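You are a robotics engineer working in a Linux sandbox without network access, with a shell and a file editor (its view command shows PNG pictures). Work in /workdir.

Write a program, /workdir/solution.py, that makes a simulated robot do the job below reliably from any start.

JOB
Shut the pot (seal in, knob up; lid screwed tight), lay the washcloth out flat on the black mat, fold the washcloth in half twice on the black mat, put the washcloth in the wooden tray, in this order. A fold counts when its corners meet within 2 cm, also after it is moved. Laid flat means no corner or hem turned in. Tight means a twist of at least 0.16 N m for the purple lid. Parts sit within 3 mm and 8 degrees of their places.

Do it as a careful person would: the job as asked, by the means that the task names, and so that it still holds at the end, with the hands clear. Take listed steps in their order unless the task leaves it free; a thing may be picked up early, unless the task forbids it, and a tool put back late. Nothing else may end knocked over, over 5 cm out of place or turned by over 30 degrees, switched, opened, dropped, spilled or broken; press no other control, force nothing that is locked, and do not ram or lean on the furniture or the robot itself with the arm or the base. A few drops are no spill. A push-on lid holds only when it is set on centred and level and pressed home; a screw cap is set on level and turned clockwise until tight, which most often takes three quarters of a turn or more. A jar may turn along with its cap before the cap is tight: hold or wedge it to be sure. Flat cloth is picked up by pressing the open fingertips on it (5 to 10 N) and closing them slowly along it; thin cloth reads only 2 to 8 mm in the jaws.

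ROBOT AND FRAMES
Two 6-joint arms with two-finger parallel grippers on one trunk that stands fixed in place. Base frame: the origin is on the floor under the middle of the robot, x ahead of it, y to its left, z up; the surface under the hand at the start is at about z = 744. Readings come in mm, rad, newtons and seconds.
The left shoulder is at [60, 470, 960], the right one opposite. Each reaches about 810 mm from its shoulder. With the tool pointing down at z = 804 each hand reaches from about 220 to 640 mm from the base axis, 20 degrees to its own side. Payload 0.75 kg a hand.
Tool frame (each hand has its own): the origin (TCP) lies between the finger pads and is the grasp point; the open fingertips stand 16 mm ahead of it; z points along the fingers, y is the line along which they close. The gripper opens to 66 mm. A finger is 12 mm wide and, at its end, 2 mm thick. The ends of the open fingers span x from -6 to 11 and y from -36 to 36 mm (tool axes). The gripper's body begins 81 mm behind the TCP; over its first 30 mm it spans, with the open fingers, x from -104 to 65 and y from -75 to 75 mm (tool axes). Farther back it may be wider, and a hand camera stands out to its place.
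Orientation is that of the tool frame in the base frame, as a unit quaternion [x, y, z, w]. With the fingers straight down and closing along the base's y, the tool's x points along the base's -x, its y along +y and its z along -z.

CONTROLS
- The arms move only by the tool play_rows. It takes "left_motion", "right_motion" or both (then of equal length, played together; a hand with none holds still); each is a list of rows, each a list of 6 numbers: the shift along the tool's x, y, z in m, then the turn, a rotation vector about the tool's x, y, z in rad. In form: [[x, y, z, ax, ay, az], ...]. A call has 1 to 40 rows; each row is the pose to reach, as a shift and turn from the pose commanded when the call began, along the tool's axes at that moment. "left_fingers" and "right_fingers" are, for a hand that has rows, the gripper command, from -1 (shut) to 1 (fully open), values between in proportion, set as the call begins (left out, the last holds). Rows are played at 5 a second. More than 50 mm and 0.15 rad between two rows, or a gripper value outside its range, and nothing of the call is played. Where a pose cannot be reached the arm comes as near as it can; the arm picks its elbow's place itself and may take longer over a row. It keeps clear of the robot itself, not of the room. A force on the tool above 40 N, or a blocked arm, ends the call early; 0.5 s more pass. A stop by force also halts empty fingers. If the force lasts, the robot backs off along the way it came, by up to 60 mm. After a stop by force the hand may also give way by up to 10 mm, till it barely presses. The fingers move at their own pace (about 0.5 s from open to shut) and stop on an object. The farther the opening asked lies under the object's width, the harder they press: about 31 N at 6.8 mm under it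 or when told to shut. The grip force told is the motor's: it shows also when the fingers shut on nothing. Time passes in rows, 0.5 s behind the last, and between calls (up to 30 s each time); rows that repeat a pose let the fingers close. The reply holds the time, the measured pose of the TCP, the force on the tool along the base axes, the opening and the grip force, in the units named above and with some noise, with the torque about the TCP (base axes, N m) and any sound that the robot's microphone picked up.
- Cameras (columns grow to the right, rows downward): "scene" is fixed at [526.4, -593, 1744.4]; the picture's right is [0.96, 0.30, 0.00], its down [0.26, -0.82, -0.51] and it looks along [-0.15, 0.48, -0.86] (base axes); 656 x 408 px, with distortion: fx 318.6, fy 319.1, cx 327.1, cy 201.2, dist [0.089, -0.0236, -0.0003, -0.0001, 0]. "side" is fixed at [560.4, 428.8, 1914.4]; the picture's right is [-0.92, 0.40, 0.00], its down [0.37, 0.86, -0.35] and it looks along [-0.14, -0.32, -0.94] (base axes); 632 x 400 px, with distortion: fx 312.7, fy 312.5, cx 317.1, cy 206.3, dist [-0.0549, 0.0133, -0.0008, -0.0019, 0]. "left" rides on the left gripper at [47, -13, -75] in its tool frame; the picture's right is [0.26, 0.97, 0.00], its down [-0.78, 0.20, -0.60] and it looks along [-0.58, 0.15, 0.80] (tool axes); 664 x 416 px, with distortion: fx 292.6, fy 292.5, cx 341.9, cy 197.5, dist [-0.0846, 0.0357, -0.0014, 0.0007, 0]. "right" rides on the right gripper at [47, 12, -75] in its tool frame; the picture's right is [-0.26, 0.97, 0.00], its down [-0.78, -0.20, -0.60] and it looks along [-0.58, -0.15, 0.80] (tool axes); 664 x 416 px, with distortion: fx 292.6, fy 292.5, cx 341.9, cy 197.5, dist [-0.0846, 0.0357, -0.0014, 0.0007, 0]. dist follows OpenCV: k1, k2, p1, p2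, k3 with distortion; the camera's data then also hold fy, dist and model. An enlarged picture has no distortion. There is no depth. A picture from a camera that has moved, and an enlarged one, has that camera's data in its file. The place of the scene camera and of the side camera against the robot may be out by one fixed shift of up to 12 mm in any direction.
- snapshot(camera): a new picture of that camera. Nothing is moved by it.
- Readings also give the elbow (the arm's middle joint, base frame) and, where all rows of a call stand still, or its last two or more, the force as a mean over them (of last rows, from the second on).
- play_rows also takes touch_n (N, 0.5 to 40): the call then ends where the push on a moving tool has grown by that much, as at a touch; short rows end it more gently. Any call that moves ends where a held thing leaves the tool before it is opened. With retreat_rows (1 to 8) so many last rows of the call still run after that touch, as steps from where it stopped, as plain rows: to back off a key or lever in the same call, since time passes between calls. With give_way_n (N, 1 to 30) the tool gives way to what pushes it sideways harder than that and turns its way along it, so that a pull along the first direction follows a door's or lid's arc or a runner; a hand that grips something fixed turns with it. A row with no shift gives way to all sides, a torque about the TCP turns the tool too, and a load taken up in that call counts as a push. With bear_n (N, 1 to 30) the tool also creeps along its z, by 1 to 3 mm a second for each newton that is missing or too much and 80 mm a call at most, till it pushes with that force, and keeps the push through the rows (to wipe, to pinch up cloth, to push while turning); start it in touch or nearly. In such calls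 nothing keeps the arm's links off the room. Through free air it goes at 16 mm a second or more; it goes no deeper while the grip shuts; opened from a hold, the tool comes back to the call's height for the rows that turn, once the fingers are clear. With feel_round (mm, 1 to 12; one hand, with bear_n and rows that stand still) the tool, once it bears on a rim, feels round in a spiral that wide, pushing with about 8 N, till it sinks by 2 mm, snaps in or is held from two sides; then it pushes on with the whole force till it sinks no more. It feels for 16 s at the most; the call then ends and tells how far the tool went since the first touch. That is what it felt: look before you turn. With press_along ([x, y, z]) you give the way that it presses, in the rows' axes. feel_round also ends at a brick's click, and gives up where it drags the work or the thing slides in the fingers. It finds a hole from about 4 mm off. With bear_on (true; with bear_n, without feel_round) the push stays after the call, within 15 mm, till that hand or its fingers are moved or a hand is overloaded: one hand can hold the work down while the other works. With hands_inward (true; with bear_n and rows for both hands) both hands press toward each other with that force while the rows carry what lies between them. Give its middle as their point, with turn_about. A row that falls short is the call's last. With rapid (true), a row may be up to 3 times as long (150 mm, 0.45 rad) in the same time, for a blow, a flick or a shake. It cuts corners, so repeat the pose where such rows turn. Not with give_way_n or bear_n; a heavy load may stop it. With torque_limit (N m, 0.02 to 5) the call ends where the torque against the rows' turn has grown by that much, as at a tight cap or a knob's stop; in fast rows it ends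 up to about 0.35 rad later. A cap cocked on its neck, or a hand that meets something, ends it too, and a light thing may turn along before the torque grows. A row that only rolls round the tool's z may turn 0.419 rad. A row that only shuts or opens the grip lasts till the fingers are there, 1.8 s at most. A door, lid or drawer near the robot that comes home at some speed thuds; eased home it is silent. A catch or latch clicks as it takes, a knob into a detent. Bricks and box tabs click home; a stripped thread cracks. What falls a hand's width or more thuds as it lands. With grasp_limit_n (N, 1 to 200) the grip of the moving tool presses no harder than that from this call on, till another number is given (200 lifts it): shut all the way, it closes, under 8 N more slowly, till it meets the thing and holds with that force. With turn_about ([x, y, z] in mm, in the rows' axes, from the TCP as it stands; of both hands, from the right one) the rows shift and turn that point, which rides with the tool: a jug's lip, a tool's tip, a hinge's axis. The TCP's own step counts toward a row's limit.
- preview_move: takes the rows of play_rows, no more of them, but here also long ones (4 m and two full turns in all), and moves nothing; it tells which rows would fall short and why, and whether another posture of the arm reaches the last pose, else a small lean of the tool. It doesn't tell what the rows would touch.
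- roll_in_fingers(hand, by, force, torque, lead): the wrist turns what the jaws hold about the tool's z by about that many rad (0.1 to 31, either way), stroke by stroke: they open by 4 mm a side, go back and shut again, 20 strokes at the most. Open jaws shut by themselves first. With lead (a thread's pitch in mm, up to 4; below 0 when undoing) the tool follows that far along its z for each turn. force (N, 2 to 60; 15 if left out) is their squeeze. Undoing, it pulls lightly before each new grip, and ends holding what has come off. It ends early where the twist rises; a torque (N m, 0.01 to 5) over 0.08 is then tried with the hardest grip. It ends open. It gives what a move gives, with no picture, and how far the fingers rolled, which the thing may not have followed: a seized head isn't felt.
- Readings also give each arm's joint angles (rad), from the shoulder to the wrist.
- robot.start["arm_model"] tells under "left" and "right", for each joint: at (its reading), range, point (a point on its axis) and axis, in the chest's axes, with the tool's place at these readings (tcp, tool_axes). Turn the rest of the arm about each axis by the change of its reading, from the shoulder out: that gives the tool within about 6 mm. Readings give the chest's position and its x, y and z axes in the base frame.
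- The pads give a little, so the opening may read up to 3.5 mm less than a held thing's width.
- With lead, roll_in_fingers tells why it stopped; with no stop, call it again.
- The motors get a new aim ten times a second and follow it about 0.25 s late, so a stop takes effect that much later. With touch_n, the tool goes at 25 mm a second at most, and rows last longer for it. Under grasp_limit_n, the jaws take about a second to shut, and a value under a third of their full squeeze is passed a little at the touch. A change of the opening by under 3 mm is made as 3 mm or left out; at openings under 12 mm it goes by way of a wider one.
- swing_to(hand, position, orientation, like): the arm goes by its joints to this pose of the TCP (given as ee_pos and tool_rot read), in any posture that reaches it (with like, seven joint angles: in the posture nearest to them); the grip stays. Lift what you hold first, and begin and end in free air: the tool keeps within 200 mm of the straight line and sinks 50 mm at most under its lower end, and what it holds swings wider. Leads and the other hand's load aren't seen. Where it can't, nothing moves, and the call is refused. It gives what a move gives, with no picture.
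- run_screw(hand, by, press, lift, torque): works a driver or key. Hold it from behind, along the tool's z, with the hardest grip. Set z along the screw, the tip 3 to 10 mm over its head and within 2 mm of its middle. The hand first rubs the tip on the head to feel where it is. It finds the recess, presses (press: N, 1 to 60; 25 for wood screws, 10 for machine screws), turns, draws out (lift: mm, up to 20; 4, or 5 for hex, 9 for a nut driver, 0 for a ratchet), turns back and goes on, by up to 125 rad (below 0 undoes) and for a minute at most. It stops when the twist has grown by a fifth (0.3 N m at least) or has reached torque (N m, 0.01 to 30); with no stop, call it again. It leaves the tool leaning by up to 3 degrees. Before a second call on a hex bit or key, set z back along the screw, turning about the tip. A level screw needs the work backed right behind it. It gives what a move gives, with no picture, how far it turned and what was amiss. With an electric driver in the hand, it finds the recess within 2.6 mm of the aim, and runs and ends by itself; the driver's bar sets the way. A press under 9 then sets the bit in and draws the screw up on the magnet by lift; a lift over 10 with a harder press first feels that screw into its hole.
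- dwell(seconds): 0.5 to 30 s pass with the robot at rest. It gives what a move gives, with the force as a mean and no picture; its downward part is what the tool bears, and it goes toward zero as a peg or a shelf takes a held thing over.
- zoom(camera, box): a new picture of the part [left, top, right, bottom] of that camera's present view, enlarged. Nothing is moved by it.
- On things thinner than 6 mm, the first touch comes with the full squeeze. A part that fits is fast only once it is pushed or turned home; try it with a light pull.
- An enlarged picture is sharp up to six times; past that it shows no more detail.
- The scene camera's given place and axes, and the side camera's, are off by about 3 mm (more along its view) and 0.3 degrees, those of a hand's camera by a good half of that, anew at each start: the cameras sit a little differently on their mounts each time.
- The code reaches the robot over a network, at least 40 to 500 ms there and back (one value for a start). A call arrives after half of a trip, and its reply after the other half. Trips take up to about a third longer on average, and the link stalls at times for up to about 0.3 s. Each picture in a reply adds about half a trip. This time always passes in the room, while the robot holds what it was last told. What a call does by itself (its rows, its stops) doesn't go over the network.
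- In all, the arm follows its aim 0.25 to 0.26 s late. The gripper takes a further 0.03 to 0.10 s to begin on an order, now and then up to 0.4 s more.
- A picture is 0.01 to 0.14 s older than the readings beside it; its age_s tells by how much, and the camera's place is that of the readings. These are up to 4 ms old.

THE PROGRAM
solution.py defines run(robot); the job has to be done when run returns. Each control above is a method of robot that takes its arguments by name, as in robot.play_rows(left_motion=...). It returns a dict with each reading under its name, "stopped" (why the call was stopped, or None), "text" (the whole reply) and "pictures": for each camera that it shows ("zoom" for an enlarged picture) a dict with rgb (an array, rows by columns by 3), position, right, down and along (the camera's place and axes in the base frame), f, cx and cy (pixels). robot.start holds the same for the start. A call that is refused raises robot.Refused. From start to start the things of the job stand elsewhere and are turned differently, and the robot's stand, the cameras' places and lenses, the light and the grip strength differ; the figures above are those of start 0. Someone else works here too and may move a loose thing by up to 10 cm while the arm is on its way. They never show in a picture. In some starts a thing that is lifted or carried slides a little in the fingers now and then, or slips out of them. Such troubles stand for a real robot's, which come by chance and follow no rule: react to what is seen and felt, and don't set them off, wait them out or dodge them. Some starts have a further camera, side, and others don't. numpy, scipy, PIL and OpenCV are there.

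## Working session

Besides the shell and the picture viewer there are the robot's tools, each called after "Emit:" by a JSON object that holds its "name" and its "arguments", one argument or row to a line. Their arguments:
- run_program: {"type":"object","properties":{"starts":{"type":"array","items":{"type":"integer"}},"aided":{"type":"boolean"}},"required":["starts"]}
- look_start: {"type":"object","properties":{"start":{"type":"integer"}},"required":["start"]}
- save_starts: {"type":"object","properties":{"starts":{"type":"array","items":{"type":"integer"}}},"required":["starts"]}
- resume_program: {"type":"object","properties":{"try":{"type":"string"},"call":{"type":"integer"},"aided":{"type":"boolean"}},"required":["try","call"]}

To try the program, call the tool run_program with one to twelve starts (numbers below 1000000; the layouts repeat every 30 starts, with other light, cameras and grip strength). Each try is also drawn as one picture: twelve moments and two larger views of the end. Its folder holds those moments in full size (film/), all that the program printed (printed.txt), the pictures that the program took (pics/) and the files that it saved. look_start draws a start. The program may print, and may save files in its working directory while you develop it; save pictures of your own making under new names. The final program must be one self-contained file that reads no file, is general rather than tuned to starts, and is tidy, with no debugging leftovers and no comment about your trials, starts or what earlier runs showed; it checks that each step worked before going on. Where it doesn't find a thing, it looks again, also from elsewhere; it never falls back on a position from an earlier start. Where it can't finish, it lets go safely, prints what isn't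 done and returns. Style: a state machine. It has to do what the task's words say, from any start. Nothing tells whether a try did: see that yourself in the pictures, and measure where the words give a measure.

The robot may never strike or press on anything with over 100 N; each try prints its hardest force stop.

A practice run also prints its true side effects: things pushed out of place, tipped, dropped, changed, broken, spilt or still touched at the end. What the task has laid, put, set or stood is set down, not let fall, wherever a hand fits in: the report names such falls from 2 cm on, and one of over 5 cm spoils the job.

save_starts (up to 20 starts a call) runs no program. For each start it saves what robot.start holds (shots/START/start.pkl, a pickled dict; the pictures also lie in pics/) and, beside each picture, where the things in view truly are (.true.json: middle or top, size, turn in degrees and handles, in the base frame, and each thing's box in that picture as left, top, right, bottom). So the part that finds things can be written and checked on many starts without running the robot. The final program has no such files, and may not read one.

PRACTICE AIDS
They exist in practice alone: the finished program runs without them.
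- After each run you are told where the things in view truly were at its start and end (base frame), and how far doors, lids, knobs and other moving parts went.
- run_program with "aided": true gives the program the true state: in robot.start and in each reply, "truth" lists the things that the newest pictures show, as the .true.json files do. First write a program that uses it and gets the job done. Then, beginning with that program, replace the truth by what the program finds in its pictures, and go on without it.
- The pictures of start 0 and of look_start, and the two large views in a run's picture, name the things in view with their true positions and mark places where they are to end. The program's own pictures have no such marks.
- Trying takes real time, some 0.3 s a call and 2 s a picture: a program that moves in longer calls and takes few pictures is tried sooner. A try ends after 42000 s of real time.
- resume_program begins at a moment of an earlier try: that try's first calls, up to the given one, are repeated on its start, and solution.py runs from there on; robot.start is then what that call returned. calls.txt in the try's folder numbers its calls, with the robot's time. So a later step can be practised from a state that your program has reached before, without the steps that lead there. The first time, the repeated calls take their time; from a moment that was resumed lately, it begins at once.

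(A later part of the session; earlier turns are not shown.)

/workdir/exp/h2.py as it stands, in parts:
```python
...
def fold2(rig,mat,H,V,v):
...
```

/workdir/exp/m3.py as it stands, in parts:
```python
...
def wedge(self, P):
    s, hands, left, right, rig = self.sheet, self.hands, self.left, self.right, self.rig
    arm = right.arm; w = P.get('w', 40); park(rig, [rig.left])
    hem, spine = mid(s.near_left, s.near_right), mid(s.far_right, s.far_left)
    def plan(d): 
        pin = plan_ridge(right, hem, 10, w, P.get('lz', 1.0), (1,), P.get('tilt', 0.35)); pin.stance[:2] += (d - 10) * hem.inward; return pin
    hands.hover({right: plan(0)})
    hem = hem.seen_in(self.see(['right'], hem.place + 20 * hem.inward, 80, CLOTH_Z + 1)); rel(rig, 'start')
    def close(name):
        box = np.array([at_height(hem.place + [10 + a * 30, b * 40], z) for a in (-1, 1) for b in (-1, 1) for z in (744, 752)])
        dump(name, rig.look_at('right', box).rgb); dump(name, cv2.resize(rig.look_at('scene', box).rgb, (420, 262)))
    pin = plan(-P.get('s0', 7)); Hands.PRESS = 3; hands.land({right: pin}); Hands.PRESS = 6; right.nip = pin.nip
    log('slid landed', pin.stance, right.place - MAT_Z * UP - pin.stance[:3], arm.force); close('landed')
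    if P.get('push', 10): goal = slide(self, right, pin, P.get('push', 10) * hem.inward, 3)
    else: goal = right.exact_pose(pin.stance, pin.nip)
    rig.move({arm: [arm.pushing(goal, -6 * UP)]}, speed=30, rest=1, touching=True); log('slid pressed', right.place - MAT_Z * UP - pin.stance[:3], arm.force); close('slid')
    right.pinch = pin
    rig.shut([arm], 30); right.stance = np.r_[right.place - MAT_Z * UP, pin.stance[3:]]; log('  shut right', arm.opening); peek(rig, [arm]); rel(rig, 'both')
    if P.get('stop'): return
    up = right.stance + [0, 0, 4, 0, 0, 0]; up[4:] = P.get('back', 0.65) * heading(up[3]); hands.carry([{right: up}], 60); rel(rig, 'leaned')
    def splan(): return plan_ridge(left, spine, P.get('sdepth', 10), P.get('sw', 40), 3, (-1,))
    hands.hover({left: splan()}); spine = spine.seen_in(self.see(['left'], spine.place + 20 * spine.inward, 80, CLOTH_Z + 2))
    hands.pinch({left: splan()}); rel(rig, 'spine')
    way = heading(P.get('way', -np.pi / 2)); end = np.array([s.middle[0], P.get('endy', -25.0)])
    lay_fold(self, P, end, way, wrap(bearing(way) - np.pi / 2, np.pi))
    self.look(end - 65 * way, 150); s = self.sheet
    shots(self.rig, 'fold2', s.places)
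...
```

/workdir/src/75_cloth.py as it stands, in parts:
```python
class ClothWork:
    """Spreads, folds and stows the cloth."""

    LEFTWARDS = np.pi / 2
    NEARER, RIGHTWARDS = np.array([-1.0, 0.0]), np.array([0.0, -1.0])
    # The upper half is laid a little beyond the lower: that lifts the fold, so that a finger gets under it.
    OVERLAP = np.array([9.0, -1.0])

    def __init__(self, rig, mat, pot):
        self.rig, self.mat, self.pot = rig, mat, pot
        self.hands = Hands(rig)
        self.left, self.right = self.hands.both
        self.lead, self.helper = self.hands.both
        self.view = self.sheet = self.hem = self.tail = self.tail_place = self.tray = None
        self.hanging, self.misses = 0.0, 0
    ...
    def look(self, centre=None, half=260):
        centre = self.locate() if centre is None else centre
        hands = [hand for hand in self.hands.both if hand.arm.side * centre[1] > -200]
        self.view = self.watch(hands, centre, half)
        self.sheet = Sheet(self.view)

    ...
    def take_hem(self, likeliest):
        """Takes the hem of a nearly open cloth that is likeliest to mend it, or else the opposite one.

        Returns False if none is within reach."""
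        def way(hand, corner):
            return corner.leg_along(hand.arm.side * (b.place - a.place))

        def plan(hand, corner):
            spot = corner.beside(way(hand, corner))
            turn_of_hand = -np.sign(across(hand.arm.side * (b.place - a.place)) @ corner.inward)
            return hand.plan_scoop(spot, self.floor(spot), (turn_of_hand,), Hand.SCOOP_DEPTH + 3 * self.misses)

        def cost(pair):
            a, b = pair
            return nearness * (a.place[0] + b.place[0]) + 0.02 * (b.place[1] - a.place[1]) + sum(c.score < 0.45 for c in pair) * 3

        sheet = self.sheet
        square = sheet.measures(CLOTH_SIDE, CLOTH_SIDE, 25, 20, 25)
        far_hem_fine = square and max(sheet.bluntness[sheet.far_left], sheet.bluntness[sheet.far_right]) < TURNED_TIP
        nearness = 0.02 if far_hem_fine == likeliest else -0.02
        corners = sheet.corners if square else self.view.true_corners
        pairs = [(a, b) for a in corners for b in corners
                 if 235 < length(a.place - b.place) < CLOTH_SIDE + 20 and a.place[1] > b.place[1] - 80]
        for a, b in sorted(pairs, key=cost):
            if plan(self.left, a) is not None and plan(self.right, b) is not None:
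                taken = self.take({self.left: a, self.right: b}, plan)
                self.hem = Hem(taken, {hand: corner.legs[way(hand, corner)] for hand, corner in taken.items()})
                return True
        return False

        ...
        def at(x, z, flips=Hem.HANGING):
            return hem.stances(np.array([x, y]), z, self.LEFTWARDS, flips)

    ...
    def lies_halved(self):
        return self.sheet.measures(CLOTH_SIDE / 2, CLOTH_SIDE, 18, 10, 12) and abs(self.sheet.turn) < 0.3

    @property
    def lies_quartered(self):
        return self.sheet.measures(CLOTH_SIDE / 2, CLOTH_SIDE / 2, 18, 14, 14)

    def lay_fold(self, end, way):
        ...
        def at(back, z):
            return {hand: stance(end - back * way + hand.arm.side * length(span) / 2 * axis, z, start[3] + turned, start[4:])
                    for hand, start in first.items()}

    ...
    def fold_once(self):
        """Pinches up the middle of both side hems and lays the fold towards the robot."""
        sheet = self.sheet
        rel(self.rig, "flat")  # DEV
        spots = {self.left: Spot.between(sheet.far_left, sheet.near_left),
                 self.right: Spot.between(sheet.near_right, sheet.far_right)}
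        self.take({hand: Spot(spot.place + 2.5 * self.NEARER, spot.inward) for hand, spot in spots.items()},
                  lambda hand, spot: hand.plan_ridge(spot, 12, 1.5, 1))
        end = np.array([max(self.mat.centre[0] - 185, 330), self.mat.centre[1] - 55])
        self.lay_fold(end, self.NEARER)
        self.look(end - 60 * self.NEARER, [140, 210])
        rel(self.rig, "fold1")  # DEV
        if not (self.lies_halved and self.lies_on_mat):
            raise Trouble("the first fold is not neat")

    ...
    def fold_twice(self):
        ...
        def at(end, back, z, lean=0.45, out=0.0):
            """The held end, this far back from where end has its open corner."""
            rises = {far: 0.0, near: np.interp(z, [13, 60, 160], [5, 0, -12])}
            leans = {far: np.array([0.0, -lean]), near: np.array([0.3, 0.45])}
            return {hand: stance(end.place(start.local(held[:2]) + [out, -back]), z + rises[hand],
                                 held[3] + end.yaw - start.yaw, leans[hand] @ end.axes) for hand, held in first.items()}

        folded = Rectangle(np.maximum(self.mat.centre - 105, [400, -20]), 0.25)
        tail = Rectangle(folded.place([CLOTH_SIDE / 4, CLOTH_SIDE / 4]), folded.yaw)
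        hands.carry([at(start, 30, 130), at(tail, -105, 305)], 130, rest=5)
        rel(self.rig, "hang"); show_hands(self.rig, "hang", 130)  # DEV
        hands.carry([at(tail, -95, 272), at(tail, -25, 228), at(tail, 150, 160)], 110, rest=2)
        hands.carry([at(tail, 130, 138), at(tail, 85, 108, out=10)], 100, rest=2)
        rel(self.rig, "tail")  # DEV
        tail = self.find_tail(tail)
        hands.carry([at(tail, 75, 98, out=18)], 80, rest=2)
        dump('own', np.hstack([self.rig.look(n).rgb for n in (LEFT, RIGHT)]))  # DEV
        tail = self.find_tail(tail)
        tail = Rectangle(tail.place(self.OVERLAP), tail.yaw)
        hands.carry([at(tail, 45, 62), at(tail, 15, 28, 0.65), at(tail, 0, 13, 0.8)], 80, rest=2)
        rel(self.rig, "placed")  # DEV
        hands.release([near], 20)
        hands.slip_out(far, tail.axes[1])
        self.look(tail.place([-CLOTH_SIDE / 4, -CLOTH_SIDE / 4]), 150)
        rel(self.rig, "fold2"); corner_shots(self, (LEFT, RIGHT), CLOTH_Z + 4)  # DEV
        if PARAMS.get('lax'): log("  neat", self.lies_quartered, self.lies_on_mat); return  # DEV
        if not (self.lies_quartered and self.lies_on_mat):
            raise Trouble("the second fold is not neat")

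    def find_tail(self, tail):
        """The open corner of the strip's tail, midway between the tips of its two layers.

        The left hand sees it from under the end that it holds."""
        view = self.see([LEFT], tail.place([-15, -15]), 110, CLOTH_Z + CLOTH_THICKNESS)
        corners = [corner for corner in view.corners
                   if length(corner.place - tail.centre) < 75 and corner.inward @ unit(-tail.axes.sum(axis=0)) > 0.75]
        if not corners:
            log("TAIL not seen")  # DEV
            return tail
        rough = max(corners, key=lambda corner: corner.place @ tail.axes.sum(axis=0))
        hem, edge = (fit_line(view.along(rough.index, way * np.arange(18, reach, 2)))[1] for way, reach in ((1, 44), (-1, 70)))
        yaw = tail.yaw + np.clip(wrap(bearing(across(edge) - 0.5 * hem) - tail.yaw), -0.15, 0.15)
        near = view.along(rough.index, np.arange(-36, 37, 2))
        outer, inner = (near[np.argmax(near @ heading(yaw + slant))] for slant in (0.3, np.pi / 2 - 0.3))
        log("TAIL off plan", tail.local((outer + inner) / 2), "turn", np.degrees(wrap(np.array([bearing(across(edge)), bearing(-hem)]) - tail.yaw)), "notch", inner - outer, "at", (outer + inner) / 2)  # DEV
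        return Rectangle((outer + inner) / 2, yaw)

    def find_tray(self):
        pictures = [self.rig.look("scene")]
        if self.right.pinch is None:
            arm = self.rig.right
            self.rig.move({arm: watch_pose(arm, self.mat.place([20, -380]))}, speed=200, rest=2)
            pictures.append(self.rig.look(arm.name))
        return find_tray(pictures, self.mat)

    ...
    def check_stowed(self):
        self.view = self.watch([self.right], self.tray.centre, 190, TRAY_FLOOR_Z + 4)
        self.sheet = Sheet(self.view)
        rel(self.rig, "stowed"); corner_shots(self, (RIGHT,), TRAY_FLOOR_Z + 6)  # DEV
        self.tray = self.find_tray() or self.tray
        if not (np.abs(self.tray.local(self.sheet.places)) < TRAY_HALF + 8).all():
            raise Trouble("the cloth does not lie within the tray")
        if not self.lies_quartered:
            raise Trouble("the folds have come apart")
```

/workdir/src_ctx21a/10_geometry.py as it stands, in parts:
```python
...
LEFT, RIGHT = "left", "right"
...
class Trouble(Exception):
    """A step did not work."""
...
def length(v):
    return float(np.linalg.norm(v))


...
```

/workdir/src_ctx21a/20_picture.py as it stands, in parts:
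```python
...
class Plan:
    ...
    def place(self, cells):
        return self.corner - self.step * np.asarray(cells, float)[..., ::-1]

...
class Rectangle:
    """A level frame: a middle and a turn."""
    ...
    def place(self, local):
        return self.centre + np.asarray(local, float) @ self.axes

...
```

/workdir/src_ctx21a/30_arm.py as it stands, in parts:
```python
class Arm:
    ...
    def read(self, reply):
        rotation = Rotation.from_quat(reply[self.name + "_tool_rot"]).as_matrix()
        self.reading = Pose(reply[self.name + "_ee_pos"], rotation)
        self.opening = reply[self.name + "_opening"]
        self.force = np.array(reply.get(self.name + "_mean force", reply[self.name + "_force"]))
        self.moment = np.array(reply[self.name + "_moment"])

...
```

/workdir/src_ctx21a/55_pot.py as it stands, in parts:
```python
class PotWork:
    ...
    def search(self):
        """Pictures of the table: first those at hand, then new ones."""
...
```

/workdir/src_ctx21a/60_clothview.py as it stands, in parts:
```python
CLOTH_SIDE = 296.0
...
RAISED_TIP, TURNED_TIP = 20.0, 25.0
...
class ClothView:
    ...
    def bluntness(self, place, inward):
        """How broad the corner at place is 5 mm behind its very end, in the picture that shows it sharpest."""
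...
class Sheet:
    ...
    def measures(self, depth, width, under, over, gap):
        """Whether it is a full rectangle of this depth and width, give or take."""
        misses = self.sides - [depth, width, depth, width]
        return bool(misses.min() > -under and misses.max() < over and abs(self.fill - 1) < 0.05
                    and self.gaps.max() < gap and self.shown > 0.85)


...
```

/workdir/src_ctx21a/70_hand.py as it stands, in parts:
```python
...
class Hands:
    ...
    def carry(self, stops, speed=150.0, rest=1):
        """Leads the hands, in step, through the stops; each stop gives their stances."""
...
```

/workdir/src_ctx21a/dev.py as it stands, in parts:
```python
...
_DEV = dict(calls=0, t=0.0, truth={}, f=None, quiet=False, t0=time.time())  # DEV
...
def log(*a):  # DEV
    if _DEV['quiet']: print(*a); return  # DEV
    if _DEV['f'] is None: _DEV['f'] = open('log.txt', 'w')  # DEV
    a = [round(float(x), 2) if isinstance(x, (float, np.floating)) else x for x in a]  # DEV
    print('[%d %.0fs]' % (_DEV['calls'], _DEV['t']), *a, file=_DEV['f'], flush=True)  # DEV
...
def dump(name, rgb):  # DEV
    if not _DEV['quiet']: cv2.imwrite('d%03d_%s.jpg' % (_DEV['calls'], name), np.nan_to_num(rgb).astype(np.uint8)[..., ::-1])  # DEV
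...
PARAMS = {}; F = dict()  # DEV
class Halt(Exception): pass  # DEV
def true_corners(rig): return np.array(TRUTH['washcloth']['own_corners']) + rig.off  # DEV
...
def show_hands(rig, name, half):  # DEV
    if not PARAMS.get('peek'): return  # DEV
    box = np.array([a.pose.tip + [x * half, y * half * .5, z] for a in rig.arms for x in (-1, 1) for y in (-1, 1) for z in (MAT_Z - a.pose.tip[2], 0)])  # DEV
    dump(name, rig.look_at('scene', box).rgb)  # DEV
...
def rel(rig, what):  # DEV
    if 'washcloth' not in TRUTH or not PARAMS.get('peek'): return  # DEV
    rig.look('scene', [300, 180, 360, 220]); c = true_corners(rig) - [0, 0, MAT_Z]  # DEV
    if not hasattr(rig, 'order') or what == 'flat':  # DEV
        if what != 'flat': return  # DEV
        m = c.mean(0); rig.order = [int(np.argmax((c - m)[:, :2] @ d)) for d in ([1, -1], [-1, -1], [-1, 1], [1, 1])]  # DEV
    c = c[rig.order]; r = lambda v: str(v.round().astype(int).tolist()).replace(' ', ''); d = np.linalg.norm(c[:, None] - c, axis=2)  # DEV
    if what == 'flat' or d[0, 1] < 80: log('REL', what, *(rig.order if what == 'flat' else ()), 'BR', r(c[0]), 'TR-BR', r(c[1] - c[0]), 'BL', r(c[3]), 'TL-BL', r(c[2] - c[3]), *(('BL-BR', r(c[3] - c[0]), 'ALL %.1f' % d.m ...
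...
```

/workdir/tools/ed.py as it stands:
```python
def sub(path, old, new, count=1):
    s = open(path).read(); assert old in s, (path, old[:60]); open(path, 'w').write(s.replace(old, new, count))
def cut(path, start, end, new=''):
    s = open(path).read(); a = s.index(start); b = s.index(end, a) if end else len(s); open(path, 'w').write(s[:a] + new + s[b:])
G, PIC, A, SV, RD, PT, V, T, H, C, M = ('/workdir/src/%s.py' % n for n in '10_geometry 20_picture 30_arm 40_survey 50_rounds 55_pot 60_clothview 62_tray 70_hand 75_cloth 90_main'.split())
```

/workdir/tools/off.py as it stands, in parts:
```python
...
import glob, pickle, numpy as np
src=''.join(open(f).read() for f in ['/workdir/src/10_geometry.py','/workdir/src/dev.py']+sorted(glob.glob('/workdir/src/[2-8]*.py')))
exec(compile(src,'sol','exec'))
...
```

```bash
cd /workdir && for d in runs/168_start{7,13,15} runs/17[0-4]_*; do if grep -q "REL stowed" $d/log.txt; then echo "$(basename $d) $(awk '/STATE stow 1/{f=1} f&&/(close look|landed|  shut|REL clamped)/' $d/log.txt | sed -E 's/^\[[0-9]+ [0-9]+s\] +//; s/close look right \[[^]]*\]/cl/; s/err.*//; s/landed right \[[^]]*\]/L/; s/yaw.*roll/r/; s/REL clamped.*BL-BR/B/; s/xy.*//; s/shut right/S/' | head -4| tr '\n' ' ') $(awk '/STATE stow 1/{f=1} f&&/carried/' $d/log.txt | head -1 | awk '{print $5}')"; fi; done | sed 's/  */ /g'; python3 - <<'E'
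import cv2,glob,numpy as np,re
ims=[]
for r in '174_start48 174_start29 174_start40 174_start46 174_start50 174_start55 174_start27 174_start28'.split():
    fs=sorted(glob.glob(f'runs/{r}/d*_peek.jpg')); n=int(re.search(r'/d(\d+)',fs[-1])[1])
    v=[f for f in sorted(glob.glob(f'runs/{r}/d*_view.jpg')) if int(re.search(r'/d(\d+)',f)[1])<n][-1]
    a=cv2.imread(fs[-1]); b=cv2.imread(v); b=cv2.resize(b,(260,208)); im=np.hstack([b,a]); cv2.putText(im,r,(2,14),0,.5,(0,0,255)); ims.append(im)
cv2.imwrite('viz/a.png',np.vstack([np.hstack(ims[i:i+2]) for i in range(0,8,2)]))
E
```

```text
168_start7 cl [ 0.9 -4.2] L off [1.4 3. 1.5] r 9.49 [-10. -10.9 16.7] S 3.6 moved [0. 9.1 1.3] roll 9.99 [-4.7 -6.4 12.5] B [-7,13,3] ALL 29.7 3.2
168_start13 cl [ 0.8 -3.1] L off [1.9 2.1 1.6] r 9.67 [-10.5 -13.5 17.2] S 1.7 moved [8.5 7.5 5.2] roll 10.45 [-0.1 -4.1 12.8] B [-1,2,12] ALL 20.8 1.7
168_start15 cl [ 1.6 -5.9] L off [ 1.6 1.8 -0.8] r 9.89 [ -9.5 -13. 15.3] S 4.6 moved [3.3 9.2 3.3] roll 10.41 [-2.8 -5.6 13. ] B [-7,6,3] ALL 19.0 3.0
170_start13 
171_start13 
174_start27 cl [ 0.4 -1.6] L off [2.6 4.2 2.6] r 9.52 [-12.8 -16. 16.9] S 6.4 moved [4.2 7.4 2.5] roll 9.77 [-5.7 -8.6 12.3] B [-8,2,7] ALL 13.2 4.6
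174_start28 cl [ 0.6 -2.3] L off [2.3 2.3 2. ] r 9.72 [ -8.7 -12.8 15.9] S 4.2 moved [2. 5.3 1.4] roll 9.99 [-5.2 -9.2 13.3] B [-1,4,6] ALL 12.8 3.6
174_start29 cl [ 2.9 -7.7] L off [2.7 2.4 1.7] r 9.7 [ -7.9 -11.6 12.7] S 3.0 moved [5.9 8.8 7.1] roll 10.43 [-1.9 -5.8 13.2] B [0,-3,7] ALL 10.7 2.7
174_start35 cl [ 0.7 -2.1] L off [-0.1 1.9 0.9] r 9.84 [-14. -13.6 14.7] S 2.1 moved [1.5 2.5 0.6] roll 9.78 [-10.3 -11.3 12.4] B [23,-34,3] ALL 41.2 2.1
174_start40 cl [ 0.4 -1.5] L off [1.5 1.9 2.1] r 9.52 [-11.3 -13.1 19.1] S 6.1 moved [4.4 7.5 4.2] roll 10.17 [-4. -6.8 15. ] B [2,-2,14] ALL 16.9 2.9
174_start46 cl [ 0.1 -0.4] L off [2.3 2.8 0.4] r 9.89 [-10.3 -11.7 15.6] S 4.6 moved [5. 6.6 0.5] roll 10.22 [-4.8 -7.4 10.9] B [-3,8,4] ALL 13.6 3.5
174_start48 cl [ 0.2 -0.7] L off [1.1 1.6 0.3] r 9.81 [ -8.9 -12.2 15.4] S 3.6 moved [5.8 8.7 4.4] roll 10.16 [-0.2 -3.6 12.6] B [30,-20,0] ALL 44.3 2.8
174_start49 cl [ 0.6 -2.5] L off [2.3 2.9 2.2] r 9.89 [ -8.1 -12.3 17.4] S 3.7 moved [2.3 5.7 2.1] roll 9.95 [-4.1 -7.9 14.7] B [8,1,3] ALL 21.2 3.5
174_start50 cl [ 0.6 -1.9] L off [2.3 3. 1.9] r 9.62 [ -9.8 -14.7 18.8] S 4.5 moved [3.2 4.9 1.6] roll 9.69 [-5.3 -9.2 15. ] B [6,5,7] ALL 10.5 3.9
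174_start55 cl [ 0.6 -2.1] L off [1.5 1.9 1.9] r 9.44 [-12.7 -14.5 17.5] S 4.2 moved [1.9 7.9 2.4] roll 10.06 [-6.4 -8.3 13.6] B [-4,4,4] ALL 12.4 3.8
```

View /workdir/viz/a.png

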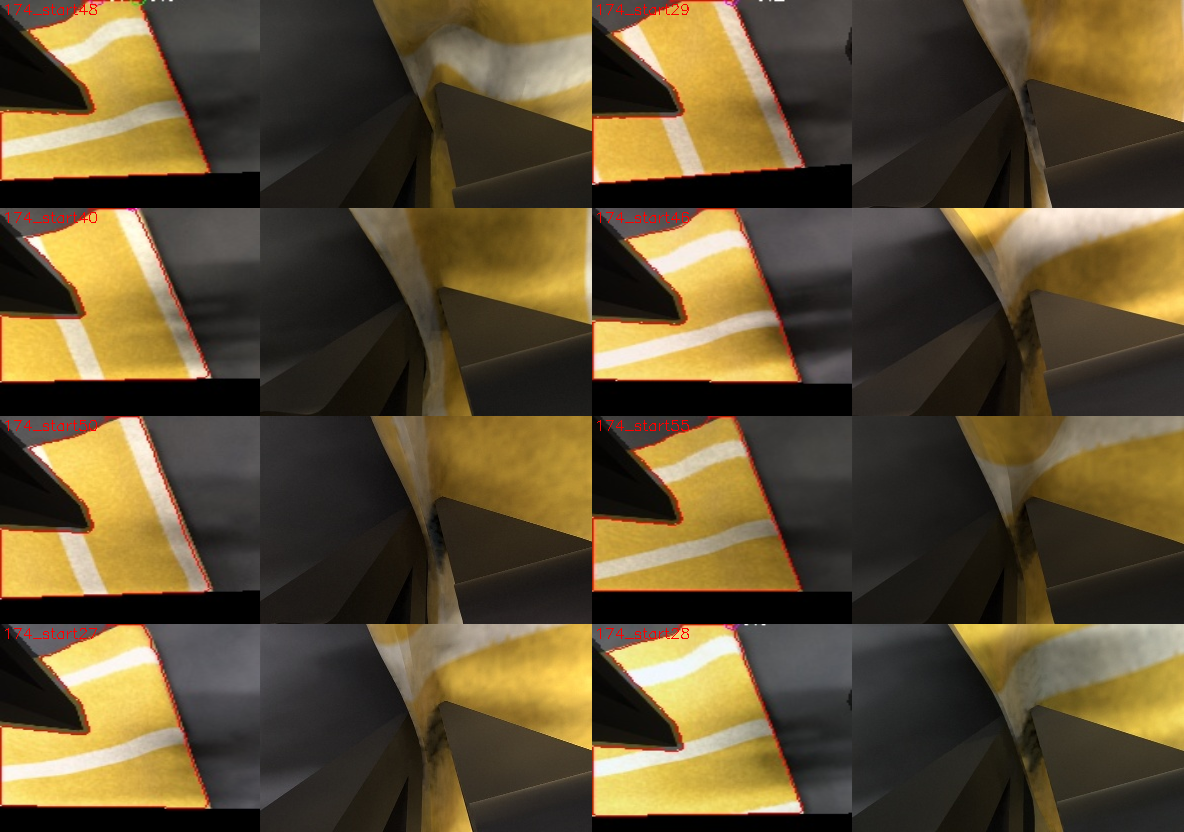

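```bash
cd /workdir && cat > tools/hs.py <<'E'
import sys,glob,re,numpy as np
rows=[]
for d in sorted(sum((glob.glob('/workdir/runs/%s*'%a) for a in sys.argv[1:]),[])):
    try: L=open(d+'/log.txt').read().split('\n')
    except: continue
    sh=None
    for i,l in enumerate(L):
        if '] sheet' in l: sh=l
        m=re.search(r'REL fold1 BR \S+ TR-BR (\S+) BL \S+ TL-BL (\S+)',l)
        if m and sh:
            rest='\n'.join(L[i+1:]).split('REL fold1')[0]; f2=re.search(r'REL fold2.*ALL (\S+)',rest)
            g=lambda k: (re.search(k+r' \[(.*?)\]',sh) or [0,''])[1]
            a=lambda k: np.array(g(k).split(),float).round().astype(int)
            e=max(np.linalg.norm(eval(m[1])),np.linalg.norm(eval(m[2])))
            rows.append((e,'%s %2.0f T%s t%s %s f%s g%s b%s -> %s'%(d.split('/')[-1].replace('start','').ljust(7),e,m[1].ljust(11),m[2].ljust(11),a('sides'),re.search(r'fill (\S+)',sh)[1][:4],a('gaps'),a('blunt'),f2 and f2[1])))
for r in sorted(rows): print(r[1])
E
python3 tools/hs.py 16 17
```

```text
162_3    3 T[-1,0,-1]   t[-1,2,-2]   [148 297 147 297] f1.00 g[4 2 1 1] b[] -> 27.5
162_2    4 T[-3,-2,-1]  t[-1,1,-4]   [148 295 146 298] f0.99 g[2 3 3 3] b[] -> 13.6
162_8    4 T[-3,-3,0]   t[-1,-2,-2]  [140 293 136 303] f1.03 g[4 4 1 5] b[] -> None
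174_55   4 T[-3,-3,-1]  t[-2,-3,-1]  [146 292 146 302] f1.00 g[0 3 3 3] b[15 13 12 18] -> 16.8
162_14   4 T[-4,-2,0]   t[-1,0,-3]   [143 299 141 299] f0.99 g[1 3 2 7] b[] -> 34.8
168_21   5 T[-3,-2,-4]  t[-2,0,-2]   [143 295 142 300] f0.99 g[1 2 1 4] b[] -> None
174_48   5 T[-4,3,-2]   t[-4,1,0]    [144 299 145 297] f0.99 g[4 2 5 2] b[18 11 11 15] -> 10.2
162_8    5 T[-5,0,-2]   t[-5,-2,-1]  [136 299 136 300] f1.01 g[2 4 1 3] b[] -> None
168_7    6 T[-4,-3,-3]  t[-1,-2,-2]  [146 301 146 298] f1.00 g[3 4 6 3] b[] -> 29.8
174_46   6 T[-3,-4,-3]  t[-2,-4,-1]  [147 300 143 300] f1.00 g[3 1 7 2] b[15  9 17 12] -> 18.6
168_10   6 T[-4,-5,0]   t[-2,-1,0]   [146 298 143 299] f0.99 g[4 2 4 4] b[] -> None
168_13   6 T[-2,-4,0]   t[-4,-1,-5]  [148 293 147 296] f0.99 g[1 3 3 3] b[] -> 19.2
162_24   7 T[-3,-6,-1]  t[-5,-3,-2]  [142 297 146 301] f1.00 g[2 1 6 5] b[] -> 18.5
174_49   7 T[-6,-3,-1]  t[-3,-1,-3]  [145 298 143 299] f0.98 g[1 3 4 5] b[15  8 10 20] -> 17.3
168_21   7 T[-3,-2,-6]  t[-1,2,-1]   [146 299 139 300] f0.99 g[5 4 2 4] b[] -> 14.5
162_0    7 T[0,-4,-6]   t[-5,-1,-5]  [146 294 145 298] f0.99 g[1 1 5 6] b[] -> 19.9
174_28   8 T[-4,-4,-5]  t[-1,-4,-3]  [145 292 143 303] f0.98 g[1 4 3 7] b[14 10 11 19] -> 15.8
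168_15   8 T[-3,-7,0]   t[-2,-4,-4]  [146 298 142 304] f1.00 g[5 1 4 4] b[] -> 18.6
174_29   8 T[-3,-2,-7]  t[-1,-2,-2]  [146 297 143 299] f0.99 g[3 4 2 2] b[15 10 13 10] -> 12.6
168_4    9 T[-3,-1,0]   t[0,4,-8]    [145 298 148 293] f0.98 g[0 1 6 3] b[] -> 26.4
162_12   9 T[0,-1,-9]   t[-3,4,-6]   [147 296 149 299] f0.99 g[5 5 3 2] b[] -> 11.3
174_50  10 T[-1,-5,-9]  t[-6,-4,-2]  [142 290 143 299] f1.00 g[0 1 2 2] b[12 11 15 10] -> 13.6
174_40  11 T[-1,-4,-10] t[1,0,-11]   [145 300 142 300] f1.01 g[2 2 1 6] b[ 8 12  7 12] -> 16.6
162_1   13 T[-2,-5,-12] t[-2,1,-1]   [146 300 144 297] f1.00 g[3 4 5 3] b[] -> None
174_35  16 T[-1,8,-2]   t[-13,9,-1]  [133 301 146 299] f1.01 g[8 4 3 2] b[27 16 15 13] -> 30.4
174_27  21 T[11,-5,-17] t[3,-2,-1]   [144 295 138 298] f1.00 g[5 2 2 2] b[15 17  8  6] -> 20.6
```

```bash
cd /workdir && PYTHONPATH=tools python3 - <<'E'
from ed import *
sub(C, 'OVERLAP = np.array([9.0, -1.0])', 'OVERLAP = np.array([10.5, -1.0])\n    # How far apart the corners of a fold may lie.\n    FOLD_TOLERANCE = 19.0')
sub(C, '''        return self.sheet.measures(CLOTH_SIDE / 2, CLOTH_SIDE, 18, 10, 12) and abs(self.sheet.turn) < 0.3
''', '''        sheet = self.sheet
        return (sheet.measures(CLOTH_SIDE / 2, CLOTH_SIDE, 13, 10, 12) and abs(sheet.turn) < 0.3
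                and max(sheet.bluntness[sheet.far_left], sheet.bluntness[sheet.far_right]) < TURNED_TIP)
''')
sub(C, '''        return self.sheet.measures(CLOTH_SIDE / 2, CLOTH_SIDE / 2, 18, 14, 14)
''', '''        """Whether it is a neat square. Where one half falls short of the other, the side with the four hems grows."""
        return self.sheet.measures(CLOTH_SIDE / 2, CLOTH_SIDE / 2, 15, 11, 14) and self.sheet.sides[3] < CLOTH_SIDE / 2 + 7
''')
cut(C, '''        tail = Rectangle(folded.place([CLOTH_SIDE / 4, CLOTH_SIDE / 4]), folded.yaw)
''', '''        tail = Rectangle(tail.place(self.OVERLAP)''', '''        aim = Rectangle(folded.place([CLOTH_SIDE / 4, CLOTH_SIDE / 4]), folded.yaw)
        hands.carry([at(start, 30, 130)], 130, rest=0)
        for _ in range(3):
            hands.carry([at(aim, -105, 305)], 130, rest=5)
            rel(self.rig, "hang"); show_hands(self.rig, "hang", 130)  # DEV
            hands.carry([at(aim, -95, 272), at(aim, -25, 228), at(aim, 150, 160)], 110, rest=2)
            hands.carry([at(aim, 130, 138), at(aim, 85, 108, out=10)], 100, rest=2)
            rel(self.rig, "tail")  # DEV
            tail = self.find_tail(aim) or aim
            hands.carry([at(tail, 75, 98, out=18)], 80, rest=2)
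            dump('own', np.hstack([self.rig.look(n).rgb for n in (LEFT, RIGHT)]))  # DEV
            tail = self.find_tail(tail)
            if fail_once("tail"): tail = None  # DEV
            if tail is not None:
                break
        else:
            raise Trouble("the corners of the strip's tail do not meet")
''')
sub(C, '''        if PARAMS.get('lax'): log("  neat", self.lies_quartered, self.lies_on_mat); return  # DEV
''', '''        if fail_once("fold2"): raise Trouble("test")  # DEV
''')
sub(C, '''        rel(self.rig, "fold1")  # DEV
''', '''        rel(self.rig, "fold1")  # DEV
        if fail_once("fold1"): raise Trouble("test")  # DEV
''')
sub(C, '''        self.tray = self.find_tray() or self.tray
''', '''        self.tray = self.find_tray() or self.tray
        if fail_once("stow"): raise Trouble("test")  # DEV
''')
sub(C, '''midway between the tips of its two layers.

''', '''midway between the tips of its two layers; None if they do not meet.

''')
sub(C, '''            log("TAIL not seen")  # DEV
            return tail
''', '''            log("TAIL not seen")  # DEV
            return None
''')
sub(C, '''        return Rectangle((outer + inner) / 2, yaw)
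''', '''        return Rectangle((outer + inner) / 2, yaw) if length(outer - inner) < self.FOLD_TOLERANCE else None
''')
sub('/workdir/src/dev.py', 'class Halt(Exception)', '''def fail_once(what):  # DEV
    if what in PARAMS.get('fail_once', ()) and what not in _DEV: _DEV[what] = True; return True  # DEV
class Halt(Exception)''')
E
./mk 'skip_pot=1,peek=1,checkpoints=1,halt_time=1000,fail_once=("tail","stow")'; cat rl
```

```text
#!/bin/bash
cd /workdir; G="REL\|TAIL off\|TROUBLE\|stopped\|stagger\|VAR\|Error\|shut${A:+\|$A}" X="hang BR${B:+\|$B}" W=${W:-150} ./lg "$@" | sed 's/^\[[0-9]* [0-9]*s\] //; s/ moved .*//'
```

Emit:
{"name": "run_program", "arguments": {
  "starts": [40,48,35,38,53,33],
  "aided": true
}}

```text
start 40: the program ran to its end; ended at 1013 s after 623 calls; force stops 0; side effects: none; picture: runs/180_start40/film.png
truly, at the start (base frame, mm): body butter pot middle [437.0, 290.0, 766.0], turned 108.0 degrees; white seal middle [360.0, 431.0, 746.0], turned 111.0 degrees; purple lid middle [353.0, 353.0, 750.0], turned -166.0 degrees; washcloth middle [593.0, 368.0, 759.0], its own corners [[661.0, 384.0, 741.0], [662.0, 288.0, 741.0], [516.0, 400.0, 742.0], [549.0, 497.0, 741.0]], 30% lying open; black mat top [540.0, 0.0, 744.0], turned -90.0 degrees; cloth tray top [615.0, -400.0, 746.0], turned -83.0 degrees
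truly, at the end (base frame, mm): body butter pot middle [437.0, 290.0, 766.0], turned 108.0 degrees; white seal middle [360.0, 431.0, 746.0], turned 111.0 degrees; purple lid middle [353.0, 353.0, 750.0], turned -166.0 degrees; washcloth middle [512.0, 2.0, 745.0], its own corners [[662.0, -135.0, 745.0], [647.0, 147.0, 750.0], [361.0, 141.0, 745.0], [367.0, -150.0, 750.0]], 100% lying open; black mat top [540.0, 0.0, 744.0], turned -90.0 degrees; cloth tray top [615.0, -400.0, 746.0], turned -83.0 degrees
stretch: the fingers closed on nothing
fold_twice: the second fold is not neat
stretch: the cloth is out of reach
lay: the cloth slipped or the hand was stopped
fold_twice: the second fold is not neat
trail: from close by the cloth does not look as it did

start 48: the program ran to its end; ended at 1018 s after 636 calls; force stops 0; side effects: cloth tray is still touched; washcloth is still touched; picture: runs/180_start48/film.png
truly, at the start (base frame, mm): body butter pot middle [393.0, 372.0, 766.0], turned 174.0 degrees; white seal middle [311.0, 407.0, 746.0], turned -19.0 degrees; purple lid middle [384.0, 592.0, 750.0], turned 67.0 degrees; washcloth middle [586.0, 395.0, 757.0], its own corners [[632.0, 392.0, 747.0], [614.0, 311.0, 741.0], [535.0, 452.0, 741.0], [576.0, 545.0, 751.0]], 28% lying open; black mat top [490.0, 50.0, 744.0], turned -90.0 degrees; cloth tray top [479.0, -324.0, 746.0], turned -91.0 degrees
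truly, at the end (base frame, mm): body butter pot middle [393.0, 372.0, 766.0], turned 174.0 degrees; white seal middle [311.0, 407.0, 746.0], turned -19.0 degrees; purple lid middle [384.0, 592.0, 750.0], turned 67.0 degrees; washcloth middle [535.0, 19.0, 749.0], its own corners [[498.0, -30.0, 745.0], [605.0, 201.0, 767.0], [382.0, 58.0, 757.0], [523.0, -174.0, 763.0]], 72% lying open; black mat top [490.0, 50.0, 744.0], turned -90.0 degrees; cloth tray top [260.0, -225.0, 811.0], turned -66.0 degrees; wooden tray middle [263.0, -225.0, 818.0], turned -66.0 degrees
stow: test
stow: the folds have come apart
trail: the cloth slipped or the hand was stopped
trail: from close by the cloth does not look as it did
trail: the cloth is out of reach
trail: the cloth is out of reach

start 35: the program ran to its end; ended at 1008 s after 578 calls; force stops 0; side effects: none; picture: runs/180_start35/film.png
truly, at the start (base frame, mm): body butter pot middle [383.0, 323.0, 766.0], turned -111.0 degrees; white seal middle [490.0, 378.0, 746.0], turned 61.0 degrees; purple lid middle [498.0, 569.0, 750.0], turned 11.0 degrees; washcloth middle [660.0, 394.0, 758.0], its own corners [[692.0, 398.0, 742.0], [716.0, 312.0, 741.0], [614.0, 452.0, 741.0], [624.0, 522.0, 741.0]], 30% lying open; black mat top [590.0, 50.0, 744.0], turned -90.0 degrees; cloth tray top [661.0, -351.0, 746.0], turned -107.0 degrees
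truly, at the end (base frame, mm): body butter pot middle [383.0, 323.0, 766.0], turned -111.0 degrees; white seal middle [490.0, 378.0, 746.0], turned 61.0 degrees; purple lid middle [498.0, 569.0, 750.0], turned 11.0 degrees; washcloth middle [501.0, -27.0, 754.0], its own corners [[570.0, 18.0, 774.0], [543.0, 61.0, 749.0], [512.0, 63.0, 760.0], [566.0, 11.0, 768.0]], 26% lying open; black mat top [590.0, 50.0, 744.0], turned -90.0 degrees; cloth tray top [661.0, -351.0, 746.0], turned -107.0 degrees
fold_twice: the second fold is not neat
fold_twice: the corners of the strip's tail do not meet
fold_twice: the corners of the strip's tail do not meet

start 38: the program ran to its end; ended at 1006 s after 552 calls; force stops 0; side effects: none; picture: runs/180_start38/film.png
truly, at the start (base frame, mm): body butter pot middle [383.0, 267.0, 766.0], turned -100.0 degrees; white seal middle [280.0, 385.0, 746.0], turned -117.0 degrees; purple lid middle [347.0, 530.0, 750.0], turned -71.0 degrees; washcloth middle [474.0, 392.0, 758.0], its own corners [[512.0, 395.0, 743.0], [551.0, 297.0, 748.0], [422.0, 443.0, 741.0], [424.0, 530.0, 748.0]], 29% lying open; black mat top [440.0, 0.0, 744.0], turned -90.0 degrees; cloth tray top [482.0, -371.0, 746.0], turned -93.0 degrees
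truly, at the end (base frame, mm): body butter pot middle [383.0, 267.0, 766.0], turned -100.0 degrees; white seal middle [280.0, 385.0, 746.0], turned -117.0 degrees; purple lid middle [347.0, 530.0, 750.0], turned -71.0 degrees; washcloth middle [445.0, -27.0, 755.0], its own corners [[301.0, 7.0, 745.0], [315.0, -21.0, 774.0], [502.0, 47.0, 745.0], [461.0, 15.0, 766.0]], 32% lying open; black mat top [440.0, 0.0, 744.0], turned -90.0 degrees; cloth tray top [482.0, -371.0, 746.0], turned -93.0 degrees
stow: test
fold_twice: the corners of the strip's tail do not meet
fold_once: the first fold is not neat

start 53: the program ran to its end; ended at 1016 s after 500 calls; force stops 0; side effects: washcloth is still touched; picture: runs/180_start53/film.png
truly, at the start (base frame, mm): body butter pot middle [316.0, 413.0, 766.0], turned -118.0 degrees; white seal middle [238.0, 442.0, 746.0], turned -86.0 degrees; purple lid middle [277.0, 526.0, 750.0], turned -117.0 degrees; washcloth middle [508.0, 464.0, 760.0], its own corners [[530.0, 458.0, 741.0], [565.0, 387.0, 741.0], [420.0, 462.0, 742.0], [456.0, 606.0, 743.0]], 32% lying open; black mat top [440.0, 100.0, 744.0], turned -90.0 degrees; cloth tray top [457.0, -309.0, 746.0], turned -98.0 degrees; wooden tray middle [457.0, -309.0, 754.0], turned -98.0 degrees
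truly, at the end (base frame, mm): body butter pot middle [316.0, 413.0, 766.0], turned -118.0 degrees; white seal middle [238.0, 442.0, 746.0], turned -86.0 degrees; purple lid middle [277.0, 526.0, 750.0], turned -117.0 degrees; washcloth middle [452.0, 60.0, 746.0], its own corners [[317.0, -93.0, 757.0], [607.0, -74.0, 751.0], [586.0, 218.0, 750.0], [338.0, 185.0, 745.0]], 93% lying open; black mat top [440.0, 100.0, 744.0], turned -90.0 degrees; cloth tray top [457.0, -309.0, 746.0], turned -98.0 degrees; wooden tray middle [457.0, -309.0, 754.0], turned -98.0 degrees
lay: the cloth slipped or the hand was stopped
stow: test

start 33: the program ran to its end; ended at 1024 s after 518 calls; force stops 0; side effects: none; picture: runs/180_start33/film.png
truly, at the start (base frame, mm): body butter pot middle [446.0, 355.0, 766.0], turned 69.0 degrees; white seal middle [415.0, 537.0, 746.0], turned -52.0 degrees; purple lid middle [506.0, 480.0, 751.0], turned 1.0 degrees; washcloth middle [615.0, 383.0, 757.0], its own corners [[627.0, 353.0, 745.0], [673.0, 286.0, 741.0], [543.0, 415.0, 745.0], [616.0, 528.0, 743.0]], 33% lying open; black mat top [590.0, 0.0, 744.0], turned -90.0 degrees; cloth tray top [541.0, -382.0, 746.0], turned -90.0 degrees
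truly, at the end (base frame, mm): body butter pot middle [446.0, 355.0, 766.0], turned 69.0 degrees; white seal middle [415.0, 537.0, 746.0], turned -52.0 degrees; purple lid middle [498.0, 466.0, 750.0], turned -26.0 degrees; washcloth middle [488.0, -37.0, 753.0], its own corners [[538.0, -13.0, 756.0], [532.0, -22.0, 756.0], [527.0, 72.0, 748.0], [535.0, 59.0, 745.0]], 26% lying open; black mat top [590.0, 0.0, 744.0], turned -90.0 degrees; cloth tray top [541.0, -382.0, 746.0], turned -90.0 degrees; wooden tray middle [541.0, -382.0, 754.0], turned -90.0 degrees
stretch: the cloth is out of reach
lay: the cloth slipped or the hand was stopped
lay: the cloth slipped or the hand was stopped
fold_twice: the corners of the strip's tail do not meet
```

```bash
cd /workdir; cat > tools/br.py <<'E'
# brief: one line per attempt
import sys,glob,re,numpy as np
S=dict(find_cloth='',judge_cloth='',groom='g',trail='T',stretch='S',lay='L',fold_once='\n   F1',fold_twice='F2',stow='ST',survey='',look_into_pot='',insert_seal='seal',press_seal='p',centre_seal='CENTRE',set_lid_on='lid',turn_lid='t')
for d in sorted(sum((glob.glob('/workdir/runs/%s*'%a) for a in sys.argv[1:]),[])):
    o=[d.split('/')[-1]]
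    for l in open(d+'/log.txt'):
        m=re.search(r'^\[(\d+) (\d+)s\] +(.*)',l)
        if not m:
            if 'Error' in l: o.append(l.strip())
            continue
        n,t,r=m.groups()
        if r.startswith('STATE'):
            s=S[r.split()[1]]
            if s: o.append(s+('@'+n if s.strip() in('F1','F2','ST') else ''))
        elif r.startswith('TROUBLE'): o.append('!%s(%s)'%(n,' '.join(r.split()[2:])[-22:]))
        elif r.startswith('sheet'):
            sh=np.array(re.search(r'sides \[(.*?)\]',r)[1].split(),float).round().astype(int)
            if o[-1] in 'gL': o[-1]+=re.search(r'share (\S+)',r)[1][1:4]
        elif r.startswith('TAIL'):
            x=re.search(r'notch \[(.*?)\]',r); o.append('n%.0f'%np.linalg.norm(np.array(x[1].split(),float)) if x else 'n-')
        elif r.startswith('REL') and r.split()[1] in('fold1','tail','fold2','stowed'):
            k=r.split()[1]; g=lambda p:(re.search(p+r' (\S+)',r) or [0,''])[1]
            o.append('T'+g('TR-BR')+('t'+g('TL-BL') if k!='tail' else '')+('B%s =%s %s'%(g('BL-BR'),g('ALL'),sh) if k in('fold2','stowed') else ''))
        elif r.startswith(('END','HALT')): o.append(r+' %ss'%t)
        elif 'leant' in r: o.append('LEANT@'+n)
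    print(' '.join(o))
E
python3 tools/br.py 180
```

```text
180_start33 T S !62( cloth is out of reach) T S L !126(r the hand was stopped) T S L.96 g.93 g.90 T S L !263(r the hand was stopped) T T S L.97 g.96 g.96 L.96 g.97 
   F1@431 T[2,-5,-12]t[-10,-10,-3] F2@453 T[-7,11,3] n- n- T[-10,15,4] n- n- T[-8,13,3] n- n- !513(rip's tail do not meet) HALT find_cloth 1024s
180_start35 T S L.97 
   F1@87 T[-3,-1,-5]t[-5,0,-1] F2@109 T[-7,10,4] n- n- T[-6,9,5] n- n- T[-5,8,5] n2 n2 T[-4,8,1]t[-6,-1,-1]B[-1,12,3] =13.2 [151 115 156 145] !183(econd fold is not neat) T T S L.97 
   F1@277 T[-4,5,0]t[0,3,-3] F2@299 T[-6,0,5] n- n- T[-4,0,4] n- n- T[-2,0,4] n- n- !359(rip's tail do not meet) T T S L.92 g.97 
   F1@484 T[-26,-1,-7]t[-1,-3,-2] F2@506 T[-32,3,9] n24 n23 T[-30,2,10] n21 n27 T[-31,2,10] n21 n28 !566(rip's tail do not meet) HALT judge_cloth 1006s
180_start38 T S L.00 
   F1@86 T[-4,1,-3]t[-6,0,-1] F2@108 T[-8,7,2] n14 n12 T[-9,7,2] n14 n14 T[-8,7,1]t[0,-1,-2]B[-2,9,4] =10.7 [151 148 149 145] ST@171 T[-4,5,1]t[0,1,-1]B[3,3,3] =7.5 [153 151 145 149] !200(test) T S L.49 L.01 
   F1@287 T[-6,-1,0]t[-4,0,-4] F2@309 T[-17,12,-1] n21 n20 T[-21,13,-2] n27 n27 T[-18,12,-1] n24 n24 !369(rip's tail do not meet) T T S L.98 g.98 g.98 
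   F1@496 T[-14,-10,-14]t[-1,-6,-4] !518(first fold is not neat) T HALT judge_cloth 1005s
180_start40 T S !73(gers closed on nothing) T S L.80 L.97 g.98 L.99 g.99 
   F1@210 T[-1,-2,-15]t[-4,-1,-3] F2@232 T[-11,8,7] n17 n22 T[-10,6,6] n14 n15 T[-15,13,1]t[-3,0,-1]B[-6,9,10] =19.9 [144 130 154 152] !295(econd fold is not neat) T S !346( cloth is out of reach) T S L !401(r the hand was stopped) 
   F1@417 T[-3,-3,-1]t[-6,-1,-1] F2@439 T[0,5,6] n2 n4 T[-1,5,4]t[-7,9,-1]B[15,-2,11] =18.8 [160 138 150 152] !491(econd fold is not neat) T T T !556(oes not look as it did) T S L.99 HALT judge_cloth 1013s
180_start48 T T S L.97 g.97 
   F1@122 T[-2,1,-5]t[0,5,-10] F2@144 T[-7,0,8] n11 n10 T[-7,0,12] n10 n10 T[-6,2,1]t[-4,6,-11]B[2,-1,12] =13.9 [150 143 151 142] ST@207 T[-5,5,1]t[1,8,-10]B[-2,-3,12] =13.9 [146 145 146 152] !236(test) T S L.66 T S L.42 T S L.98 
   F1@421 T[-2,1,-1]t[-3,3,-1] F2@443 T[-6,12,-9] n15 n17 T[-5,13,-7]t[0,1,-4]B[-12,9,2] =15.7 [152 149 153 146] ST@495 T[-1,11,1]t[-41,72,12]B[39,-72,-8] =92.6 [142 150 140 182] !524( folds have come apart) T !542(r the hand was stopped) T !559(oes not look as it did) T !569( cloth is out of reach) T !579( cloth is out of reach) T S L HALT lay 1018s
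180_start53 T T S L !104(r the hand was stopped) T S L.94 g.96 
   F1@221 T[-11,-2,4]t[-5,4,-4] F2@243 T[-16,6,-5] n22 n23 T[-15,6,-1] n20 n19 T[-17,9,-7]t[0,2,-3]B[-19,5,8] =21.2 [138 136 144 143] ST@306 T[-14,13,-6]t[-3,14,0]B[-12,-1,5] =20.5 [143 130 144 159] !335(test) T T T S L.93 g.92 L.91 L HALT lay 1014s
```

```bash
cd /workdir && ls runs/180_start35 | sed -n 20,50p | tr '\n' ' '; python3 - <<'E'
import cv2,glob,numpy as np,re
rows=[]
for r,k in (('180_start35',0),('180_start35',2),('180_start33',0),('180_start38',0)):
    own=sorted(glob.glob(f'runs/{r}/d*_own.jpg'))[k]; n=int(re.search(r'/d(\d+)',own)[1])
    vs=[f for f in sorted(glob.glob(f'runs/{r}/d*_view.jpg')) if n-4<int(re.search(r'/d(\d+)',f)[1])<n+2]
    ims=[cv2.resize(cv2.imread(own)[:,:664],(440,275))]
    for v in vs:
        b=cv2.imread(v); ims.append(np.pad(b,((0,275-b.shape[0]),(0,240-b.shape[1]),(0,0))))
    im=np.hstack(ims); cv2.putText(im,r+' %d'%n,(2,14),0,.5,(0,0,255)); rows.append(im)
cv2.imwrite('viz/a.png',np.vstack(rows))
E
awk '/STATE fold_twice 1/{f=1} f' runs/180_start35/log.txt | grep -E "carried|REL tail|TAIL" | sed -n 4,16p | cut -c1-170
```

```text
ck_278_fold_once.pkl ck_300_fold_twice.pkl ck_365_find_cloth.pkl ck_372_judge_cloth.pkl ck_373_trail.pkl ck_391_find_cloth.pkl ck_398_judge_cloth.pkl ck_399_trail.pkl ck_414_stretch.pkl ck_456_lay.pkl ck_466_judge_cloth.pkl ck_467_groom.pkl ck_484_judge_cloth.pkl ck_485_fold_once.pkl ck_507_fold_twice.pkl ck_572_find_cloth.pkl d023_view.jpg d026_view.jpg d031_view.jpg d035_peek.jpg d039_hang.jpg d046_view.jpg d048_view.jpg d052_peek.jpg d057_view.jpg d061_peek.jpg d069_view.jpg d071_view.jpg d075_peek.jpg d079_hem.jpg d086_view.jpg [137 242s]   carried left 2.6 [486.4 145.8 304.9] off [ 0.3 -1.  -0.1] yaw 14.32 tilt 26.24
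[137 242s]   carried right 2.1 [379.2 125.7 295.1] off [-0.8  0.3  2.1] yaw 100.71 tilt 50.16
[140 247s]   carried left 2.6 [544.8 -93.5 162.9] off [-4.4  6.8  2.9] yaw 14.32 tilt 60.24
[140 247s]   carried right 2.1 [ 442.7 -121.1  150.9] off [-0.4  0.7  2.9] yaw 100.71 tilt 31.44
[141 249s]   carried left 2.6 [543.2 -34.5 101.4] off [ 0.5  0.4 -6.6] yaw 14.32 tilt 42.88
[141 249s]   carried right 2.1 [437.2 -55.1 103.5] off [0.5 1.1 1.3] yaw 100.71 tilt 31.02
[142 249s] REL tail BR [529,68,1] TR-BR [-7,10,4] BL [547,-16,120] TL-BL [-1,-1,-4]
[143 249s] TAIL not seen
[144 251s]   carried left 2.6 [547.1 -22.5  95.4] off [-1.   0.7 -2.6] yaw 14.32 tilt 41.19
[144 251s]   carried right 2.1 [442.8 -46.   93.6] off [ 0.8 -1.4  0.1] yaw 100.71 tilt 31.07
[147 251s] TAIL not seen
[148 257s]   carried left 2.6 [485.8 149.9 309.3] off [-0.3  3.1  4.3] yaw 14.32 tilt 26.13
[148 257s]   carried right 2.1 [376.  126.8 285. ] off [-4.   1.4 -8. ] yaw 100.71 tilt 49.05
```

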